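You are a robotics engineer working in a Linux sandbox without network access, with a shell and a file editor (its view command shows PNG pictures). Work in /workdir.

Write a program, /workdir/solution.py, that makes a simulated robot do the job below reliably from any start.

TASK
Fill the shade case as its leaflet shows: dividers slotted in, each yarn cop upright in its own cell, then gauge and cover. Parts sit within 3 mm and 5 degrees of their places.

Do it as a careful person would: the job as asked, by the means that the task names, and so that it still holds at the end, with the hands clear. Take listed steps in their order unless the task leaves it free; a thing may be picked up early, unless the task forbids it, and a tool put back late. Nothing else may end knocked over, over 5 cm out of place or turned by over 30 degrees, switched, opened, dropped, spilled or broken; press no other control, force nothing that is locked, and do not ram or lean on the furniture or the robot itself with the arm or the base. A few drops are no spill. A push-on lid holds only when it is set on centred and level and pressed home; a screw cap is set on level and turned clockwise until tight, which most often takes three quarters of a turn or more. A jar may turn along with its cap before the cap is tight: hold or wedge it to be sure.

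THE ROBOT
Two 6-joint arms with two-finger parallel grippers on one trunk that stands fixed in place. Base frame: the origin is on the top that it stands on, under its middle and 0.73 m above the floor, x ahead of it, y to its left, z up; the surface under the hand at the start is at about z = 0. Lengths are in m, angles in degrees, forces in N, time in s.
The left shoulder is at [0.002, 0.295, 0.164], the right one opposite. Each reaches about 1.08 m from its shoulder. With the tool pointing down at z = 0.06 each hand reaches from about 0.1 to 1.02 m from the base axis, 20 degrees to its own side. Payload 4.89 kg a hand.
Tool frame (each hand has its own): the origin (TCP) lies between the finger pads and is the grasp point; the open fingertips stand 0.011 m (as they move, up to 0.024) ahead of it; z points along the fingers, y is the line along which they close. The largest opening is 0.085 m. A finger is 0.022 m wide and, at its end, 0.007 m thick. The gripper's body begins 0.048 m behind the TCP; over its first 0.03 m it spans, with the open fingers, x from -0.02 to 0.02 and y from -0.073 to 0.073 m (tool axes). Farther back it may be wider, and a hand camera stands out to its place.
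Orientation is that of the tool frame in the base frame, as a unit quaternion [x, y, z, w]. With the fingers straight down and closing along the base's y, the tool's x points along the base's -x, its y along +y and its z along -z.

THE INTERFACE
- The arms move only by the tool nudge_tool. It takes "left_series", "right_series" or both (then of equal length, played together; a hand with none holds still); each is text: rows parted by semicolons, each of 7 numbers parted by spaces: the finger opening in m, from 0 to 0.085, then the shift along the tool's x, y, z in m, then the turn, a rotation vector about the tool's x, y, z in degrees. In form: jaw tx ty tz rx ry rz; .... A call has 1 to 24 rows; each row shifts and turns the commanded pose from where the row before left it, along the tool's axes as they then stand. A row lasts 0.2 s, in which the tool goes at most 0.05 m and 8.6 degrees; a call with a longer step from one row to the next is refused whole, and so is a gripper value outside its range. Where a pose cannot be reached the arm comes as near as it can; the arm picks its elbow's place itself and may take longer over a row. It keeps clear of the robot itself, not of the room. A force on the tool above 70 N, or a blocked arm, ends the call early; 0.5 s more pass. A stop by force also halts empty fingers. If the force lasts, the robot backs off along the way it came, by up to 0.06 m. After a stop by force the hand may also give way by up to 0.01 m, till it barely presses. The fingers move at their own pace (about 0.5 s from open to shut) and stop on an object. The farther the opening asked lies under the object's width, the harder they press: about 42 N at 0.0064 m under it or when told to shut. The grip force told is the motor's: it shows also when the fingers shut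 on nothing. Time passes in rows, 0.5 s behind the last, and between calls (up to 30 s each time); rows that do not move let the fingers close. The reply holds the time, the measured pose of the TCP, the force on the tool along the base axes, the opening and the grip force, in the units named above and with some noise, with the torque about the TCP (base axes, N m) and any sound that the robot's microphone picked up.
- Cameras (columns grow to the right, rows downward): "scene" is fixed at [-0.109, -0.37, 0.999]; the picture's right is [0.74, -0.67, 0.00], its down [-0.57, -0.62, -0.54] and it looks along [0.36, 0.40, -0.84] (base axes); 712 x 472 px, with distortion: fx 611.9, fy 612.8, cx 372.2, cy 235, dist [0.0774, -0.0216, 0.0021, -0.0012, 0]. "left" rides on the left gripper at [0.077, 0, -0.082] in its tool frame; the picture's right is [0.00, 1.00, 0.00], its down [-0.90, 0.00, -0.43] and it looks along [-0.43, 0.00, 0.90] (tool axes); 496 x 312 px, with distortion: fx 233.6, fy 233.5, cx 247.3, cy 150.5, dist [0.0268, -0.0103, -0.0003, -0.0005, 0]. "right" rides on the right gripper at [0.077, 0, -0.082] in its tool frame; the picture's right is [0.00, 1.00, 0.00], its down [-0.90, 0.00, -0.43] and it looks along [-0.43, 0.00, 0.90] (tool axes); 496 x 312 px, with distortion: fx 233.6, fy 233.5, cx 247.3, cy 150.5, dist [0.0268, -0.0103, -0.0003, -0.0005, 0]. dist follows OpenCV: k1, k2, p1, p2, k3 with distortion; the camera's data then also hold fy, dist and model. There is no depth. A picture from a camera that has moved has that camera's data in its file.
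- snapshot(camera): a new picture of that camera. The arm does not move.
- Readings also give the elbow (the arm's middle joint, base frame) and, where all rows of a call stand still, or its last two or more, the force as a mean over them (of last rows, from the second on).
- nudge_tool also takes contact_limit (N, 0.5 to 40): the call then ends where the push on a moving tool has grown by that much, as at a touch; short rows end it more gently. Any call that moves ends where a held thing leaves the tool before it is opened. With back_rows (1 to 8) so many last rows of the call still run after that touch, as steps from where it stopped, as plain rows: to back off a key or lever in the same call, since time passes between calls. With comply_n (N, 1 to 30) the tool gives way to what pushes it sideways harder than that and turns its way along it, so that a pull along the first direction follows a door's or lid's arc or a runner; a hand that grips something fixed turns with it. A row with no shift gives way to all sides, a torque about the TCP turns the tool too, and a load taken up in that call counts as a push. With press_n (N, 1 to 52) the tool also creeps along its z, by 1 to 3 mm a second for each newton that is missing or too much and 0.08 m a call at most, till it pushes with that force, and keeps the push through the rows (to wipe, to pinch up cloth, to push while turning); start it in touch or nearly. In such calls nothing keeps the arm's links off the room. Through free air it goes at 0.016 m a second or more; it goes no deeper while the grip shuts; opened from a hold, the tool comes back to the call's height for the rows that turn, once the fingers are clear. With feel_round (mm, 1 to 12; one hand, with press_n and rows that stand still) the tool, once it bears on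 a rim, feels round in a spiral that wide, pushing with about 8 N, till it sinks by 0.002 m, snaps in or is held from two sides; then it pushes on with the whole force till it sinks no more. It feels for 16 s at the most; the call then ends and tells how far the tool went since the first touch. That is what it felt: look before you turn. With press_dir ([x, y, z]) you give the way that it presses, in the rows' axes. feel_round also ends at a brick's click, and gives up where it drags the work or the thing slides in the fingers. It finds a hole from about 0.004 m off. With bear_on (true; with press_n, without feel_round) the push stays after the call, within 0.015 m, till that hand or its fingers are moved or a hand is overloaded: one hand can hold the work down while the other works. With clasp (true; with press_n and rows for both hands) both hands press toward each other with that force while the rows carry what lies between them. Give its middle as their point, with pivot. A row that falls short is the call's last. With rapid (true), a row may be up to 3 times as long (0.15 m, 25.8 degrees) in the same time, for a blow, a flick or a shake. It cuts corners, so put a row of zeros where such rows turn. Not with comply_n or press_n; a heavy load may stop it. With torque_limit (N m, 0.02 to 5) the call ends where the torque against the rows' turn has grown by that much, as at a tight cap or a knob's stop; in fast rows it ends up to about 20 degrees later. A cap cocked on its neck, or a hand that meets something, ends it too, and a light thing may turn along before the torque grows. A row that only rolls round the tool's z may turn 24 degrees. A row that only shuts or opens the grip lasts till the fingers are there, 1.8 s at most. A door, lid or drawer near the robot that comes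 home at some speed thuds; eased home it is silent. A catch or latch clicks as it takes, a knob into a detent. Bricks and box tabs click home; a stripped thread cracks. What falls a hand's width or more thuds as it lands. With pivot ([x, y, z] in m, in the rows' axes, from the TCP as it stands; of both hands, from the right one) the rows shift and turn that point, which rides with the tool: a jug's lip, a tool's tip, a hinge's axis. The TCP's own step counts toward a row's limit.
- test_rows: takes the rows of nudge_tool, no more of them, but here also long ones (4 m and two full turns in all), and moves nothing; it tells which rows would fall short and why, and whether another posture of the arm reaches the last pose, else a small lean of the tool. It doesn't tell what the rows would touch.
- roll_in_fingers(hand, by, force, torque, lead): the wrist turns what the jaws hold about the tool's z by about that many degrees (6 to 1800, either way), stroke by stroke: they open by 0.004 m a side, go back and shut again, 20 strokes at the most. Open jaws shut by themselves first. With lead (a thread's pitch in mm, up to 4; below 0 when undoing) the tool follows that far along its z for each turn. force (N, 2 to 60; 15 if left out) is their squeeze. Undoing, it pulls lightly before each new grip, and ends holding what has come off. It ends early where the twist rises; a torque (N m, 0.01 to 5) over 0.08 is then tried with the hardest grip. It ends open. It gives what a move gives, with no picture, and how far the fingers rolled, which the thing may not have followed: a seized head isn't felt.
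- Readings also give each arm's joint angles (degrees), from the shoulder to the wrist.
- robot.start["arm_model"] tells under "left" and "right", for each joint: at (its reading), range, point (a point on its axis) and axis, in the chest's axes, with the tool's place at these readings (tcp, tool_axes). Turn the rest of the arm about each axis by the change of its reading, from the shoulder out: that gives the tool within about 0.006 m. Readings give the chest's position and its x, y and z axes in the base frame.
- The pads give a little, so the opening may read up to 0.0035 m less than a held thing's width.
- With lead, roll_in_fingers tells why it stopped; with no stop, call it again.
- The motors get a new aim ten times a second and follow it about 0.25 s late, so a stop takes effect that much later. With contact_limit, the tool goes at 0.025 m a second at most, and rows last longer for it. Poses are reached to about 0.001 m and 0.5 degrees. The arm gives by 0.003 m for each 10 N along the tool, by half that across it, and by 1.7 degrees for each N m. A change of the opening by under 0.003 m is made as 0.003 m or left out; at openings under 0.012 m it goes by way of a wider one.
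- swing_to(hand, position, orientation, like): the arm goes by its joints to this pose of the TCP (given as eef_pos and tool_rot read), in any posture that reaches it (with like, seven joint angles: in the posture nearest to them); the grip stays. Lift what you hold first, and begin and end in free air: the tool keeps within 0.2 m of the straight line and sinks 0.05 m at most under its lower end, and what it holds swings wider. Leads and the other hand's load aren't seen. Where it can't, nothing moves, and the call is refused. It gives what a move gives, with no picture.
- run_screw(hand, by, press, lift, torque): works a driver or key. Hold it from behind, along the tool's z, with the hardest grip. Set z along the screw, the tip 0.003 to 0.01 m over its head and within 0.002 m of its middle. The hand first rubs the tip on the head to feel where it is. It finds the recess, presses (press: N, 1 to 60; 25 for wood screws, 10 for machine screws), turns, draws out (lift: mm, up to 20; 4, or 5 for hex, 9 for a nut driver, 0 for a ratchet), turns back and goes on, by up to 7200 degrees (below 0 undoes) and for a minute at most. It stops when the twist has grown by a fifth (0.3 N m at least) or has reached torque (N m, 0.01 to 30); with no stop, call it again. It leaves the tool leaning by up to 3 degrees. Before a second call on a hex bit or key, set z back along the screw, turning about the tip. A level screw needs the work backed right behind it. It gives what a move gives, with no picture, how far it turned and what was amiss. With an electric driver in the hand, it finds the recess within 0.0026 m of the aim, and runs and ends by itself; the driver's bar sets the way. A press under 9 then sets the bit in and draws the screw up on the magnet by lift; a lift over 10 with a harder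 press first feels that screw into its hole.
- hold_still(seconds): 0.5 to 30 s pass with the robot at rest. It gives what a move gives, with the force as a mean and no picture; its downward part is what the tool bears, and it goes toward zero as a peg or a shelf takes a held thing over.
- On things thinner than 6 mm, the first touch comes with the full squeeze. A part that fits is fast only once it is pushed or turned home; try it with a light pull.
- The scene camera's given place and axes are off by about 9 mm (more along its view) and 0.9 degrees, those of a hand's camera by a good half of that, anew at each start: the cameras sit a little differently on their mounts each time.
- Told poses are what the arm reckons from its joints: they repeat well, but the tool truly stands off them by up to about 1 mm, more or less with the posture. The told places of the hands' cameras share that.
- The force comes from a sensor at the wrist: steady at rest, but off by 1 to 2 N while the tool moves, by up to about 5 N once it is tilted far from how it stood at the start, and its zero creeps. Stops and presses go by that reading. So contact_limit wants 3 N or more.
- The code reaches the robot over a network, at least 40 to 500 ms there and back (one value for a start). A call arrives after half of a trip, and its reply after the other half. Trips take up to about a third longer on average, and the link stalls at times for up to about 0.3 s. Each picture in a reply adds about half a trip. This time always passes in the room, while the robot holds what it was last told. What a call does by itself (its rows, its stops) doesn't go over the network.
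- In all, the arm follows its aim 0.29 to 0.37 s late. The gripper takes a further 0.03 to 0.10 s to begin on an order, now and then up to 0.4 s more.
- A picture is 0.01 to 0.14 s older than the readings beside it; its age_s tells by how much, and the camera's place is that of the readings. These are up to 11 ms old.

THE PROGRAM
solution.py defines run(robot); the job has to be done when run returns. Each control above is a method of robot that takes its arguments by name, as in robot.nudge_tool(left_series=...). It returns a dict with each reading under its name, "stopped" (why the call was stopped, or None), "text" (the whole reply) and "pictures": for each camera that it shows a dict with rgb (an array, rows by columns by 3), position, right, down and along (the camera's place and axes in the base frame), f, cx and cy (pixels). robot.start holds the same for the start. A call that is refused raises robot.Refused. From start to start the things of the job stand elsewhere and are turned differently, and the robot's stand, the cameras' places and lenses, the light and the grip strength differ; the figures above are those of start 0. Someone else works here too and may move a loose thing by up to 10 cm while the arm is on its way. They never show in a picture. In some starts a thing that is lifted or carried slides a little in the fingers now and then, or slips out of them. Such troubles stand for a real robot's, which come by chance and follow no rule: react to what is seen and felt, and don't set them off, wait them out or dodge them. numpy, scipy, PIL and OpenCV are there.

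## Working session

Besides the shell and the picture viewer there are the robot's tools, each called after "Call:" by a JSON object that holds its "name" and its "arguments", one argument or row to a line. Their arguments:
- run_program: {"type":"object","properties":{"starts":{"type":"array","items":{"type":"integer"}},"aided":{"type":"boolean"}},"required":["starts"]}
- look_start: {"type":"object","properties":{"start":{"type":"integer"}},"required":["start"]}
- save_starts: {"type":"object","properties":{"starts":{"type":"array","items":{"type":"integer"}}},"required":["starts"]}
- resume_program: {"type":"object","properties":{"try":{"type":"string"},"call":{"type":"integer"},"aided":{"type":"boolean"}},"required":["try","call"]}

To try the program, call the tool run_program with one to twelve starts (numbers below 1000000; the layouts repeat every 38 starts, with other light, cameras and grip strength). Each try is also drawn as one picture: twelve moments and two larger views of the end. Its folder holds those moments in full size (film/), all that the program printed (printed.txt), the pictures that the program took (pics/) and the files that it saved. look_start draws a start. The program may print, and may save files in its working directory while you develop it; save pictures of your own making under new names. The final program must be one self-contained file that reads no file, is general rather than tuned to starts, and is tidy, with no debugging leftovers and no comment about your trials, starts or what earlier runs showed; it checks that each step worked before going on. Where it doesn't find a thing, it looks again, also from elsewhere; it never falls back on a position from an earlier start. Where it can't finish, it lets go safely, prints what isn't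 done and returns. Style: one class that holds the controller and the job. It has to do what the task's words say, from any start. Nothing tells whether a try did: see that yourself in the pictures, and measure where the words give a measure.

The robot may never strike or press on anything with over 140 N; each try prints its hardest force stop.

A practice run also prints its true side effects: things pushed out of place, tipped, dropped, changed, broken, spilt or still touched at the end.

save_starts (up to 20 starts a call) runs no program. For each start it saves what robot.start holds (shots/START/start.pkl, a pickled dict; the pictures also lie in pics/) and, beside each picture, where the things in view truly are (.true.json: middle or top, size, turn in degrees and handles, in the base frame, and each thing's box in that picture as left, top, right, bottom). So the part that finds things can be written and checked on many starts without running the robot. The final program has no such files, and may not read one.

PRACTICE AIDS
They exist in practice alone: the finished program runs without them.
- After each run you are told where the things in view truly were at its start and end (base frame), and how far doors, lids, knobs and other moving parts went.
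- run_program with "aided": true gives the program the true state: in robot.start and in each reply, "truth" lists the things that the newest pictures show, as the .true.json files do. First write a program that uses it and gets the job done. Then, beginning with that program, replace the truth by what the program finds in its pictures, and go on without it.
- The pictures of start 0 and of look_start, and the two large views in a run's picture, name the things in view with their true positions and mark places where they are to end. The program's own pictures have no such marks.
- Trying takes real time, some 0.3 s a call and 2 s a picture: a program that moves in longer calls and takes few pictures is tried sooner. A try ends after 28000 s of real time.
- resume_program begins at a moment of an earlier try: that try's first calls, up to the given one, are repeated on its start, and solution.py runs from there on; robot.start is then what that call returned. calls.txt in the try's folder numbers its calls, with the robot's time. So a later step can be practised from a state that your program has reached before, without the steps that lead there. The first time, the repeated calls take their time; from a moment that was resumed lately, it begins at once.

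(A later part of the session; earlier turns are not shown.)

```bash
cd /workdir; cat src/80_job.py; cat dev/tail.py dev/build.sh
```

```text
    # ------------------------------------------------------------ picking and placing

    def holding(self, hand):
        """Tells whether the hand still has its part; if not, the part's place is no longer known."""
        part = self.held[hand]
        if part and abs(self.opening(hand) - WIDTH[part.kind] + 0.001) > (0.002 if WIDTH[part.kind] < 0.01 else 0.0038):
            part.last = frame((self.measured(hand) @ part.grip)[:3, 3], part.last[:3, :3])
            self.held[hand] = None
        return self.held[hand] is not None

    def pick(self, part, plans):
        """Takes a part by the first of the plans that can be reached and lifts it clear; returns the hand that has it."""
        def way():
            return way_in(part.kind, part.pose @ plan.turned, part.pose @ plan.turned @ inverse(plan.grip))

        for plan in plans:
            self.jaw[plan.hand] = TAKE[part.kind]
            if self.go(plan.hand, way()[0], plan.rest):
                break
            part.failures[plan.hand] += 0.25
        else:
            return None
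        hand, expected = plan.hand, part.pose
        view = self.snap(hand)
        if not self.confirm([view], part):
            part.pose = None
        self.check_around(view, expected[:3, 3])
        if any(other.pose is None for other in self.parts) or not close(expected, part.pose, 0.005, 12):
            return None
        hover, _, _, grasp, _, clear = way()
        if not (self.position(hand, hover) and self.straight(hand, grasp, contact_limit=5)):
            self.straight(hand, hover)
            part.pose = None
            part.failures[hand] += 0.5
            return None
        self.set_jaw(hand, max(WIDTH[part.kind] - 0.0075, 0))
        slip = inverse(self.measured(hand)) @ part.pose @ plan.turned
        part.grip = frame(slip[:3, 3] * [1, 0, 1], turn(Y, np.degrees(np.arctan2(-slip[0, 2], -slip[2, 2])
                                                                      - np.arctan2(-plan.grip[0, 2], -plan.grip[2, 2])))
                          @ plan.grip[:3, :3])
        if part.racked and part.kind not in ("cop", "cover"):
            self.racks.append(solid(part.pose @ frame((0, 0, 0.003 - SIZE[part.kind][2] / 2)), (SIZE[part.kind][0], 0.024, 0.018)))
        part.pose, part.racked, part.done, self.held[hand] = None, False, False, part
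        if self.holding(hand) and self.straight(hand, frame(0.012 * Z) @ grasp, 0.004):
            self.straight(hand, clear, 0.015)
        if not self.holding(hand):
            self.set_jaw(hand, TAKE[part.kind])
            self.straight(hand, clear)
        return hand if self.holding(hand) else None

    def measure_grip(self, view, part):
        """Measures how a part sits in the fingers; tells whether that is about as it was thought to."""
        def measure(x=0, z=0, angle=0):
            slid = view.tool @ frame((x, 0, z + 0.012), turn(Y, angle)) @ frame(-0.012 * Z) @ part.grip
            return fit_part([view], part, slid, spread, axes=view.tool[:3, :3], rounds=((6, 4), (0, 3), (0, 2)))

        def merit(fit):
            return (fit.tried > 15) * fit.share - np.linalg.norm(difference(expected, fit.pose), axis=1) @ (25, 0.012)

        spread = {"cop": [0.002, 0.0005, 0.001, 0.003, 0.03, 0.003],
                  "cover": [0.001, 0.001, 0.001, 0.01, 0.02, 0.02]}.get(part.kind, [0.002, 0.0005, 0.0003, 0.002, 0.002, 0.005])
        expected, fit = view.tool @ part.grip, measure()
        if part.kind == "cop" and fit.share < 0.8:
            fit = max((measure(*slide) for slide in grid([0, -0.007, 0.007], [0, 0.006, 0.012], [0, -20, 20])), key=merit)
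        if fit.tried > 15 and fit.share > 0.45:
            part.grip = inverse(view.tool) @ fit.pose
        return close(expected, view.tool @ part.grip, 0.004, 4)

    def carry(self, hand, part, plans):
        """Takes the held part over the first of the planned places that can be reached, and returns that plan."""
        for plan in plans:
            if self.holding(hand) and self.go(hand, way_out(part.kind, plan.target, plan.target @ inverse(part.grip))[0], plan.rest):
                return plan if self.holding(hand) else None
        return None

    def put(self, hand, part, home):
        """Sets the held part down: at its place if that can be done with this grip, or else somewhere handier."""
        misses = 0
        for attempt in range(10):
            plan = self.carry(hand, part, self.plan_put(hand, part, home and misses < 2 and attempt < 5))
            view = self.snap(hand) if plan else None
            if not self.holding(hand):
                return
            if not (plan and self.measure_grip(view, part)):
                continue
            target = plan.target
            if plan.to == "home":
                seen = self.case_in([view], shapes(part.kind, view.tool @ part.grip))
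                target = between(self.case, seen, [0.5])[0] @ inverse(self.case) @ target
            way = way_out(part.kind, target, target @ inverse(part.grip))
            if part.kind in PLATES:
                down = self.slot_in(hand, part, target)
            else:
                down = self.seat_cover(hand, way) if part.kind == "cover" else self.set_down(hand, way)
            if self.holding(hand) and (down or plan.to != "home"):
                self.release(hand, part, way)
                if plan.to == "home" and part.kind == "cop":
                    part.done = True
                elif plan.to == "home":
                    self.verify(part)
                return
            misses += 1
            self.straight(hand, frame((way[0] - self.aim[hand])[2, 3] * Z) @ self.aim[hand], 0.006)
            if part.kind in PLATES and self.holding(hand):
                self.level(hand, part)
            if not self.holding(hand):
                return
        raise Unfinished(f"the {part.name} could not be set down")

    def set_down(self, hand, way):
        """Lowers a part until it touches; tells whether that was at the expected height."""
        if self.position(hand, way[0]):
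            self.straight(hand, frame(-0.005 * Z) @ way[2], contact_limit=4)
        return self.measured(hand)[2, 3] - way[2][2, 3] < 0.006

    def seat_cover(self, hand, way):
        """Lowers the cover, and each time that it lands on the case's rim a little further to the side that bears."""
        for step in (0.0013, 0.0013, 0.001, 0.001, 0.0013, 0.0008, 0.0008):
            if self.set_down(hand, way) or not self.holding(hand):
                return True
            landed, loads = self.aim[hand], []
            for height in (-0.0015, 0.004):
                self.straight(hand, frame(height * Z) @ landed, 0.002, still=3)
                loads.append(self.wrench(hand))
            way = frame(step * unit(np.cross(Z, (loads[0] - loads[1])[3:]))) @ way
        return False

    def release(self, hand, part, way):
        """Lets go of a part that has been set down and draws the hand back."""
        part.pose = part.last = self.measured(hand) @ part.grip
        if part.kind == "cop":
            part.pose = part.last = settled("cop", self.case, part.pose)
        self.held[hand] = None
        self.set_jaw(hand, RELEASE[part.kind])
        shift = frame((self.aim[hand] - way[2])[:3, 3])
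        for pose, step in zip(way[3:], (0.007, 0.015, 0.025)):
            self.straight(hand, shift @ pose, step)

    def level(self, hand, part):
        """Presses the lower edge of a divider or the gauge on the case's front wall, which squares it in the fingers."""
        place = frame((GAUGE_SLOT - 0.004, 0.068 * (part.kind == "gauge"), RIM + SIZE[part.kind][2] / 2), turn(Z, 90))
        plan = self.carry(hand, part, self.ranked(hand, part, "wall", self.case @ place @ np.array([np.eye(4), HALF_TURN]), 0))
        if plan:
            tool = plan.target @ inverse(part.grip)
            self.straight(hand, frame(-0.008 * Z) @ tool, contact_limit=14)
            part.grip = inverse(frame((self.measured(hand) - tool)[2, 3] * Z) @ tool) @ plan.target
            self.straight(hand, way_out(part.kind, plan.target, tool)[0], 0.015)

    def wrench(self, hand):
        return np.r_[self.state.get(hand + "_mean force", self.state[hand + "_wrist_force"]), self.state[hand + "_wrist_torque"]]

    def slot_in(self, hand, part, target):
        """Feels a divider or the gauge into its grooves, first the end under the camera; tells whether it went home.

        The place of its lower edge is told by five lengths from the grooves' mouth: along it, the two ends sideways
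        and the two ends' heights. The loads on it are told in the same way.
        """
        length, _, height = SIZE[part.kind]
        depth = RIM - target[2, 3] + height / 2
        lower_edge = frame(-height / 2 * Z) @ (np.eye(4) if part.grip[0, 0] > 0 else HALF_TURN)
        mouth = frame(depth * Z) @ target @ lower_edge
        to_pose = np.array([[1, 0, 0, 0, 0], [0, 0.5, 0.5, 0, 0], [0, 0, 0, 0.5, 0.5], [0, 0, 0, 0, 0],
                            [0, 0, 0, -1 / length, 1 / length], [0, 1 / length, -1 / length, 0, 0]])

        def tool(place):
            return mouth @ nudged(to_pose @ place) @ inverse(part.grip @ lower_edge)

        def move(place, step=0.002):
            self.straight(hand, tool(place), step / 2, still=2)
            force, torque = (self.wrench(hand) - unloaded).reshape(2, 3)
            torque = torque + np.cross((self.measured(hand) - mouth)[:3, 3], force)
            return np.r_[force @ mouth[:3, :3], torque @ mouth[:3, :3]] @ to_pose

        def give_way(load):
            place[:3] += np.array([0.00015, 0.0003, 0.0003]) * (load[:3] - np.clip(load[:3], [-1.2, -0.6, -0.6], [1.2, 0.6, 0.6]))

        def lower(end):
            swings, load = [0.0015, -0.0015, 0.0025, -0.0025, 0.0035, -0.0035, 0.005, -0.005], np.zeros(5)
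            while load[3:].sum() > 2.2 or place[3 + end] > -0.0039:
                if load[3:].sum() <= 2.2:
                    place[3 + end:] -= 0.0013 if place[3 + end] < 0.002 else place[3 + end]
                elif swings and self.holding(hand):
                    place[1 + end] = swings.pop(0)
                    load = move(place, 0.001)
                else:
                    return False
                give_way(load)
                load = move(place)
            return True

        def push_on():
            while place[0] < 0.008 and move(place)[0] > -2.5:
                place[0] += 0.0011

        def find_groove():
            for swing in (0.0025, 0.004, 0.006):
                push_on()
                plus, minus = (move(np.r_[place[0], side, place[2:]], 0.001)[1:3].sum() for side in (swing, -swing))
                if minus - plus > 6:
                    place[1] = swing * np.clip((minus + plus) / (minus - plus), -1, 1)
                    return True
            return False

        place = np.array([-0.006, 0, 0, 0.003, 0.015])
        if not (self.straight(hand, frame(0.01 * Z) @ tool(place), 0.015)
                and self.straight(hand, tool(place), contact_limit=4) and self.position(hand, tool(place))):
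            return False
        self.send(hand, self.aim[hand][None], still=2)
        unloaded = self.wrench(hand)
        if not lower(0):
            return False
        place[0] += 0.003
        if part.kind != "gauge" and not find_groove():
            return False
        push_on()
        place[0] -= 0.0008
        if not lower(1):
            return False
        wiggles, load = 0, np.zeros(5)
        while self.holding(hand) and wiggles < 8:
            reached = mouth[2, 3] - (self.measured(hand) @ part.grip @ lower_edge)[2, 3]
            push = load[3:].sum()
            if push > 5 and reached > depth - 0.003:
                return True
            if push > 5:
                wiggles += 1
                circle = (0.0008 + 0.0002 * wiggles) * (turn(Z, np.arange(0, 720, 60)) @ X)
                self.send(hand, np.array([tool(place + (x, y, y * (-1) ** (wiggles // 3), 0, 0)) for x, y, _ in circle]))
            elif place[3:].mean() < -depth - 0.008:
                return False
            else:
                place[3:] = place[3:].mean() - 0.003
            give_way(load)
            load = move(place)
        return False

    # ------------------------------------------------------------ the job

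    def make_room(self, part):
        """Moves aside the nearest cop, or the cover, that may be in the way of taking a part; tells whether there was one."""
        others = [other for other in self.parts if other.kind not in PLATES and not other.done and other is not part]
        gaps = [distance_to(shapes(other.kind, other.pose), apply(part.pose, hull(part.kind)[:, :3])).min() for other in others]
        for index in np.argsort(gaps + self.random.uniform(0, 0.01, len(gaps))):
            plans = self.plan(others[index], False) if gaps[index] < 0.08 else []
            if plans:
                hand = self.pick(others[index], plans)
                if hand:
                    self.put(hand, others[index], False)
                return True
        return False

    def install(self, part):
        """Brings a part to its place, by as many picks as it takes."""
        for _ in range(14):
            self.find_missing()
            if part.done:
                return
            plans = self.plan(part)
            if not plans and not self.make_room(part):
                raise Unfinished(f"the {part.name} cannot be reached")
            hand = self.pick(part, plans)
            if hand:
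                self.put(hand, part, True)
        raise Unfinished(f"the {part.name} would not stay in its place")

    def pinch(self, part, goal, yaw):
        """Closes the fingers on a cop in its cell, which slides it to the goal that way; tells whether a cop was felt."""
        poses, held_as = goal @ frame(axes=turn(Z, yaw + np.array([0, 180]))), grips("cop")[0][0]
        for hand in HANDS:
            costs, rests = self.judge(hand, way_in("cop", poses, poses @ inverse(held_as)), TAKE["cop"], part)
            for index in np.argsort(costs):
                hover, _, _, grasp, _, _ = way_in("cop", poses[index], poses[index] @ inverse(held_as))
                self.jaw[hand] = TAKE["cop"]
                if np.isfinite(costs[index]) and self.go(hand, hover, rests[index]):
                    felt = False
                    if self.straight(hand, grasp, contact_limit=5) and self.position(hand, grasp):
                        self.set_jaw(hand, WIDTH["cop"] - 0.006)
                        felt = self.opening(hand) > WIDTH["cop"] - 0.003
                        self.set_jaw(hand, TAKE["cop"])
                    self.straight(hand, hover, 0.015)
                    return felt
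        return False

    def true_up(self):
        """Measures the cops in the case and slides those that are off to the middles of their cells, until none is."""
        felt = set()
        for attempt in range(5):
            offsets = self.measure_cops()
            cops = [part for part in self.parts if part.kind == "cop" and (
                part.name not in felt if offsets[part.name] is None else np.linalg.norm(offsets[part.name]) > 0.0018)]
            if not cops:
                return
            for yaw in (45, 135):
                for part in cops:
                    offset = offsets[part.name]
                    if part.done and (offset is None or abs(offset @ turn(Z, yaw) @ Y) > 0.0008):
                        beyond = -0.5 * offset if offset is not None and part.name in felt else np.zeros(3)
                        part.done = self.pinch(part, frame(beyond) @ self.case @ part.home, yaw)
            felt |= {part.name for part in cops if part.done}
            for part in cops:
                if not part.done:
                    part.pose = None
            for part in cops:
                self.install(part)
        print("Some cops may stand a little off the middles of their cells.")

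    def let_go(self):
        """Lowers whatever is still held onto what is under it, and takes both hands away."""
        for hand in HANDS:
            if self.held[hand]:
                above, kind = self.aim[hand], self.held[hand].kind
                self.straight(hand, frame(-0.3 * Z) @ above, contact_limit=4)
                self.held[hand] = None
                self.set_jaw(hand, RELEASE[kind])
                self.straight(hand, above, 0.01)
            self.park(hand)

    def run(self):
        try:
            self.calibrate()
            self.survey()
            for part in self.parts:
                if part.kind in ("gauge", "cover"):
                    self.true_up()
                self.install(part)
        except (Unfinished, self.robot.Refused) as reason:
            print(f"Stopped: {reason}.")
        self.let_go()
        undone = [part.name for part in self.parts if not part.done]
        print("Not done: " + ", ".join(undone) + "." if undone else "The case is filled and covered.")


def run(robot):
    ShadeCaseJob(robot).run()


# ======================= dev only
import pickle, time, functools, os, traceback
np.set_printoptions(suppress=True, precision=1, linewidth=220)
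_LOG = open('log.txt', 'w')
def log(*a): print(*a, file=_LOG, flush=True)
_fit_part = fit_part
LASTFIT = [None]
def fit_part(*a, **k):
    LASTFIT[0] = _fit_part(*a, **k); return LASTFIT[0]
def _lean(g): return np.degrees(np.arctan2(g[0, 2], -g[2, 2]))
class Spy:
    def __init__(s, robot): s.r = robot; s.Refused = robot.Refused; s.start = robot.start; s.n = 0; s.truth = []; s.clock = 0
    def __getattr__(s, name):
        def call(**k):
            s.n += 1
            try: r = getattr(s.r, name)(**k)
            except s.r.Refused as e: log('   REFUSED', str(e)[:200]); raise
            s.clock = r.get('clock', s.clock)
            if name == 'snapshot': s.truth = r.get('truth', [])
            t = r['text']
            if r['stopped'] and 'changed by as much' not in r['stopped']: log('   STOP', s.n, r['stopped'][:200])
            for line in t.split('\n'):
                if 'sound' in line.lower() or 'thud' in line.lower() or 'click' in line.lower(): log('   SOUND', s.n, line[:150])
            return r
        return call
class Dev(ShadeCaseJob):
    nview = 0; verbose = False
    def T(s): return f'[{s.robot.n} {s.robot.clock:.0f}s]'
    def err(s, part, pose):
        key = {'cop': f'{part.colour} yarn', 'long': 'long div', 'short': 'short div', 'gauge': 'gauge', 'cover': 'cover'}[part.kind]
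        c = [t for t in s.robot.truth if key in t['name']]
        if not c or pose is None: return ''
        t = min(c, key=lambda t: np.linalg.norm(pose[:3, 3] - t['centre']))
        return f"err{(pose[:3, 3] - t['centre']) * 1e3} tilt{t['tilt']}/{np.degrees(np.arccos(np.clip(pose[2, 2], -1, 1))):.0f}"
    def F(s): f = LASTFIT[0]; return f'sh{f.share:.2f}/{f.tried}'
    def snap(s, hand):
        v = super().snap(hand); s.nview += 1; v.n = s.nview
        d = {k: getattr(v, k) for k in ('rgb', 'told', 'tool', 'focal', 'centre', 'dist', 'robot', 'pose', 'n')}
        d.update(hand=hand, case=s.case, truth=s.robot.truth, parts=[vars(p).copy() for p in s.parts], racks=[vars(r) for r in s.racks], held=s.held[hand] and s.held[hand].name)
        pickle.dump(d, open(f'v{s.nview:03d}.pkl', 'wb')); return v
    def calibrate(s):
        super().calibrate(); log(s.T(), 'case', s.case[:3, 3] * 1e3, f'{np.degrees(s.case[1, 0]):.2f}', [np.r_[s.mount[h][:3, 3] * 1e3] for h in HANDS])
    def identify(s, views, area, *a):
        m = [p for p in s.parts if p.pose is None]; t = time.process_time(); super().identify(views, area, *a)
        log(s.T(), f'identify v{views[0].n}-{views[-1].n} cpu{time.process_time() - t:.0f}', 'missing:', [p.name for p in m if p.pose is None],
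            *([f'{p.name} {p.pose[:3, 3] * 1e3} z{p.pose[2, 2]:.2f}' for p in m if p.pose is not None] if len(m) < 6 else []))
    def plan(s, part, home=True):
        t = time.process_time(); p = super().plan(part, home)
        log(s.T(), 'PLAN', part.name, part.pose[:3, 3] * 1e3, [f'{q.hand} {q.to} lean{_lean(q.grip):.0f} cost{q.cost:.1f}' for q in p[:1]], f'cpu{time.process_time() - t:.1f}'); return p
    def send(s, hand, poses, still=0, **o):
        r = super().send(hand, poses, still, **o)
        if not r:
            import sys; f = sys._getframe(1); names = []
            while f and len(names) < 4:
                if f.f_code.co_name not in names: names.append(f.f_code.co_name)
                f = f.f_back
            if names[1] not in ('set_down', 'level'):
                log('   SHORT', '<'.join(names), (s.state['stopped'] or '')[:60], 'left', (poses[-1] - s.measured(hand))[:3, 3] * 1e3, 'q', np.degrees(s.joints(hand)).round(), 'F', s.state[hand + '_wrist_force'])
        return r
    def travel(s, hand, goal):
        r = super().travel(hand, goal)
        if not r: log('   travel failed', hand, s.T())
        return r
    def confirm(s, views, part):
        p = part.pose; r = super().confirm(views, part)
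        log(f'   confirm v{views[-1].n}', part.name, bool(r), s.F(), 'moved', (LASTFIT[0].pose - p)[:3, 3] * 1e3, s.err(part, LASTFIT[0].pose)); return r
    def check_around(s, view, centre):
        b = [p for p in s.parts if p.pose is not None]; super().check_around(view, centre)
        for p in b:
            if p.pose is None: log('   GONE', p.name)
    def pick(s, part, plan):
        r = super().pick(part, plan); log('   pick', r, r and f'w{s.opening(r) * 1e3:.1f} lean{_lean(part.grip):.0f}'); return r
    def measure_grip(s, view, part):
        g = part.grip; r = super().measure_grip(view, part); n = inverse(view.tool) @ LASTFIT[0].pose
        n = part.grip; log(f'   grip v{view.n}', bool(r), s.F(), (n - g)[:3, 3] * 1e3, f'{_lean(n) - _lean(g):.1f}', s.err(part, view.tool @ part.grip)); return r
    def set_down(s, hand, way):
        r = super().set_down(hand, way); log('   down', bool(r), (s.measured(hand) - way[2])[:3, 3] * 1e3); return r
    def slot_in(s, hand, part, target):
        n = s.robot.n; s.verbose = (part, target); r = super().slot_in(hand, part, target); s.verbose = False
        log('   slot', r, 'calls', s.robot.n - n, (s.measured(hand) @ part.grip - target)[:3, 3] * 1e3); return r
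    def wrench(s, hand):
        w = super().wrench(hand)
        if s.verbose:
            import sys; L = sys._getframe(1).f_locals
            if 'place' in L and 'unloaded' in L and 'step' in L:
                f, t = (w - L['unloaded']).reshape(2, 3); m = L['mouth']; t = t + np.cross((s.measured(hand) - m)[:3, 3], f)
                sh, ro = difference(m, s.measured(hand) @ s.verbose[0].grip @ frame(-SIZE[s.verbose[0].kind][2] / 2 * Z) @ (np.eye(4) if s.verbose[0].grip[0, 0] > 0 else HALF_TURN))
                log('      .', L['place'] * 1e3, 'is', np.linalg.pinv(L['to_pose']) @ np.r_[sh, np.radians(ro)] * 1e3, 'load', np.r_[f @ m[:3, :3], t @ m[:3, :3]] @ L['to_pose'])
        return w
    def verify(s, part):
        super().verify(part); p = LASTFIT[0].pose
        log(f'   verify v{s.nview}', part.name, bool(part.done), s.F(), (p - s.case @ part.home)[:3, 3] * 1e3, s.err(part, p))
    def measure_cops(s):
        c = s.case; o = super().measure_cops()
        log(s.T(), f'MEASURE v{s.nview} case', (s.case - c)[:2, 3] * 1e3, *[f'{k[:3]} ' + ('None' if v is None else f'{v[0] * 1e3:.1f},{v[1] * 1e3:.1f}') for k, v in o.items()]); return o
    def pinch(s, part, goal, yaw):
        r = super().pinch(part, goal, yaw); log('   pinch', part.name, yaw, bool(r)); return r
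    def level(s, hand, part):
        g = part.grip; super().level(hand, part); log('   LEVEL', (part.grip - g)[:3, 3] * 1e3)
    def holding(s, hand):
        p = s.held[hand]; r = super().holding(hand)
        if p and not r: log(s.T(), 'LOST', p.name, f'w{s.opening(hand) * 1e3:.1f} at', p.last[:3, 3] * 1e3)
        return r
SAVED = None
def run(robot):
    j = Dev(Spy(robot))
    if SAVED:
        import base64; d = pickle.loads(base64.b64decode(SAVED)); j.case, j.mount, j.racks = d['case'], d['mount'], [Record(**r) for r in d['racks']]
        for p, q in zip(j.parts, d['parts']): p.__dict__.update({k: v for k, v in q.items() if k != 'home'})
        j.calibrate = j.survey = lambda: None
        for h in HANDS: j.jaw[h] = min(j.opening(h), OPEN)
        if d['skip']:
            t = j.true_up; j.true_up = lambda: setattr(j, 'true_up', t)
    try: j.run()
    except Exception: log(traceback.format_exc()); print(traceback.format_exc()[-300:])
    if j.robot.truth and j.case is not None:
        T = {}
        for t, off in (((-0.26, -0.13, 0.05), (0.05, 0, 0.17)), ((-0.2, -0.2, 0.05), (0.05, 0.04, 0.17)), ((0, 0, 0.05), (0, 0, 0.3))):
            j.look('right', j.case[:3, 3] + t, off) or j.look('left', j.case[:3, 3] + t, off)
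            T.update({(t['name'], tuple(np.round(t['centre'], 2)) if 'div' in t['name'] else 0): t for t in j.robot.truth})
        j.park('right'); j.park('left')
        L = [t for t in T.values() if 'long div' in t['name']]; S = [t for t in T.values() if 'short div' in t['name']]
        if L and S:
            C = frame(np.mean([t['centre'] for t in L + S], 0) * [1, 1, 0], j.case[:3, :3]); out = []
            for p in j.parts:
                key = {'cop': f'{p.colour} yarn', 'long': 'long div', 'short': 'short div', 'gauge': 'gauge', 'cover': 'cover'}[p.kind]
                h = (C @ p.home)[:3, 3]; m = [t for t in T.values() if key in t['name']]
                t = min(m, key=lambda t: np.linalg.norm(h - t['centre'])) if m else None
                if t is None: out.append(p.name + ' unseen')
                elif p.kind in ('gauge', 'cover') or np.linalg.norm(h - t['centre']) > 0.0022 or t['tilt'] > 2:
                    out.append(f"{p.name} {(t['centre'] - h) * 1e3} tilt{t['tilt']} yaw{t['yaw']}")
            log('AUDIT', [(t['centre'], t['yaw']) for t in T.values() if 'case' in t['name']], (j.case - C)[:3, 3] * 1e3, f'{np.degrees(j.case[1, 0]):.2f}', *out)
    log(j.T(), 'END', [p.name for p in j.parts if not p.done])
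#!/bin/bash
cd /workdir; if [ "$1" = final ]; then cat src/*.py > solution.py; else cat src/*.py dev/tail.py $1 > solution.py; fi; python -c "import ast;ast.parse(open('solution.py').read())" && wc -l solution.py
```

```bash
cd /workdir; dev/build.sh; cp -r src /tmp/src_027; cat dev/dg.py; cat dev/smp.py; cat dev/x_drop.py; cat dev/ld.py
```

```text
1863 solution.py
import sys,glob,re
# digest: only what was unusual
pat=sys.argv[1]; upto=sys.argv[2] if len(sys.argv)>2 else None
for d in sorted(glob.glob(f'/workdir/runs/{pat}'),key=lambda f:int(f.split('start')[1])):
    print('==',d.split('/')[-1]); name=''; last=''; rep=0; pin=0
    for l in open(d+'/log.txt'):
        l=l.rstrip()
        if l.startswith('      .'): continue
        m=re.search(r'^(\[\d+).*PLAN (.*?) \[',l)
        if m:
            name=m.group(2); call=m.group(1)
            if upto and upto in name: break
            continue
        if 'pinch' in l and 'True' in l: pin+=1; continue
        if 'MEASURE' in l:
            v=[(k,x) for k,x in re.findall(r'(\w\w\w) (None|-?\d\.\d,-?\d\.\d)',l)]
            l=l.split('case')[0]+f'pinches{pin} '+' '.join(f'{k}{x}' for k,x in v if x=='None' or sum(float(a)**2 for a in x.split(','))>3.24); pin=0
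        elif re.search(r'identify v12-',l) and 'missing: []' in l: continue
        elif re.search(r'case \[',l): continue
        elif re.search(r'(confirm|down|verify|grip).*True',l):
            m=re.search(r'sh(\d\.\d\d)',l)
            if not (m and float(m.group(1))<0.55): continue
        elif re.search(r'slot True calls (\d\d) ',l) and int(re.search(r'calls (\d+)',l).group(1))<50: continue
        elif re.search(r'pick (right|left)',l): continue
        l=re.sub(r'\s+',' ',l).replace('[ ','[')
        if l.startswith(' '): l=f'{call} {name[:14]}:'+l.replace(name,'')
        key=re.sub(r'[-\d. ]+','',l)
        if key==last: rep+=1; continue
        if rep: print(f'   (x{rep})')
        rep=0; last=key; print(l[:170])
from ld import *
import re
def samples(pat='02[56]_start*'):
    out=[]
    for d in sorted(glob.glob('/workdir/runs/'+pat),key=lambda f:(f.split('/')[-1][:3],int(f.split('start')[1]))):
        for m in re.finditer(r'SAMPLE (.*) (\d+) (\d+)',open(d+'/log.txt').read()): out.append((d.split('/')[-1],m.group(1),list(range(int(m.group(2)),int(m.group(3))+1))))
    return out
def pk(run,n): return pickle.load(open(f'/workdir/runs/{run}/v{n:03d}.pkl','rb'))
def crop(v,p,r=110,ry=None):
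    c=project(v,np.array([p]))[0].astype(int); ry=ry or r; im=np.pad(v.rgb,((400,400),(400,400),(0,0))); c=np.clip(c,0,[495,311])+400
    return im[c[1]-ry:c[1]+ry,c[0]-r:c[0]+r]
if __name__=='__main__':
    ims=[];lab=[]
    for run,name,ns in samples(sys.argv[1]):
        if not re.search(sys.argv[2],name): continue
        D=[pk(run,n) for n in ns]; p=[q for q in D[-1]['parts'] if q['name']==name][0]
        key={'long':'long div','short':'short div'}.get(p['kind'],p['kind'])
        T=[t for d in D for t in d['truth'] if key in t['name'] and not any(q['pose'] is not None and q['kind']==p['kind'] and np.linalg.norm(q['pose'][:3,3]-t['centre'])<.004 for q in D[-1]['parts'])]
        c=np.array(T[0]['centre']) if T else p['last'][:3,3]*[1,1,0.3]
        print(run,name,T and (T[0]['centre'],T[0]['yaw'],T[0]['tilt']),p['last'][:3,3])
        for d in D[:int(sys.argv[3])]: ims.append(crop(Record(**d),c)); lab.append(run[9:]+name[:3])
    tile(ims,6,1.15,lab)


class Drop(Dev):
    armed = ()
    def send(s, hand, poses, still=0, **o):
        import sys
        p = s.held[hand]
        if p and p.name in s.armed and sys._getframe(1).f_code.co_name == 'travel' and len(poses) > 3:
            s.armed = [n for n in s.armed if n != p.name]
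            k = min(s.luck.integers(1, len(poses)), 21); rows = poses[:k + 3]
            steps = np.hstack(difference(np.concatenate([s.aim[hand][None], rows[:-1]]), rows))
            text = "; ".join(" ".join(f"{v:.6f}" for v in (s.jaw[hand] if i < k else WIDTH[p.kind] + 0.012, *step)) for i, step in enumerate(steps))
            s.state = s.robot.nudge_tool(**{hand + "_series": text}); s.aim[hand] = s.measured(hand); s.rest[hand] = None
            super().send(hand, s.aim[hand][None], 2)
            log(s.T(), 'DROPPED', p.name, k, len(poses)); return False
        return super().send(hand, poses, still, **o)
def dropper(robot):
    j = Drop(Spy(robot)); j.luck = np.random.default_rng(int(robot.start['pictures']['scene']['rgb'].sum()) if 'scene' in robot.start['pictures'] else 1); return j
from fake import *
def load(run,ns):
    """views and the job as it stood at the last of them"""
    D=[pickle.load(open(glob.glob(f'/workdir/runs/{run}')[0]+f'/v{n:03d}.pkl','rb')) for n in ns]
    j=ShadeCaseJob(Fake()); d=D[-1]; j.case=d['case']; j.racks=[Record(**r) for r in d['racks']]
    for p,q in zip(j.parts,d['parts']): p.__dict__.update(q)
    V=[Record(**d) for d in D]
    for v in V: prepare(v,j.case,j.solids()[2:] if j.case is not None else ())
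    return j,V
def draw(v,pose,kind,col=(255,0,255),im=None):
    im=v.rgb.copy() if im is None else im
    pts=YARN if kind=='cop' else hull(kind)[:,:3]
    for p in project(v,apply(pose,pts)): cv2.circle(im,(int(round(p[0])),int(round(p[1]))),0,col,-1)
    return im
def show(run,ns,c=3,sc=1.0):
    tile([pickle.load(open(glob.glob(f'/workdir/runs/{run}')[0]+f'/v{n:03d}.pkl','rb'))['rgb'][::-1,::-1] for n in ns],c,sc,ns)
if __name__=='__main__': show(sys.argv[1],list(eval(sys.argv[2])),int(sys.argv[3]) if len(sys.argv)>3 else 3,float(sys.argv[4]) if len(sys.argv)>4 else 1.0)
```

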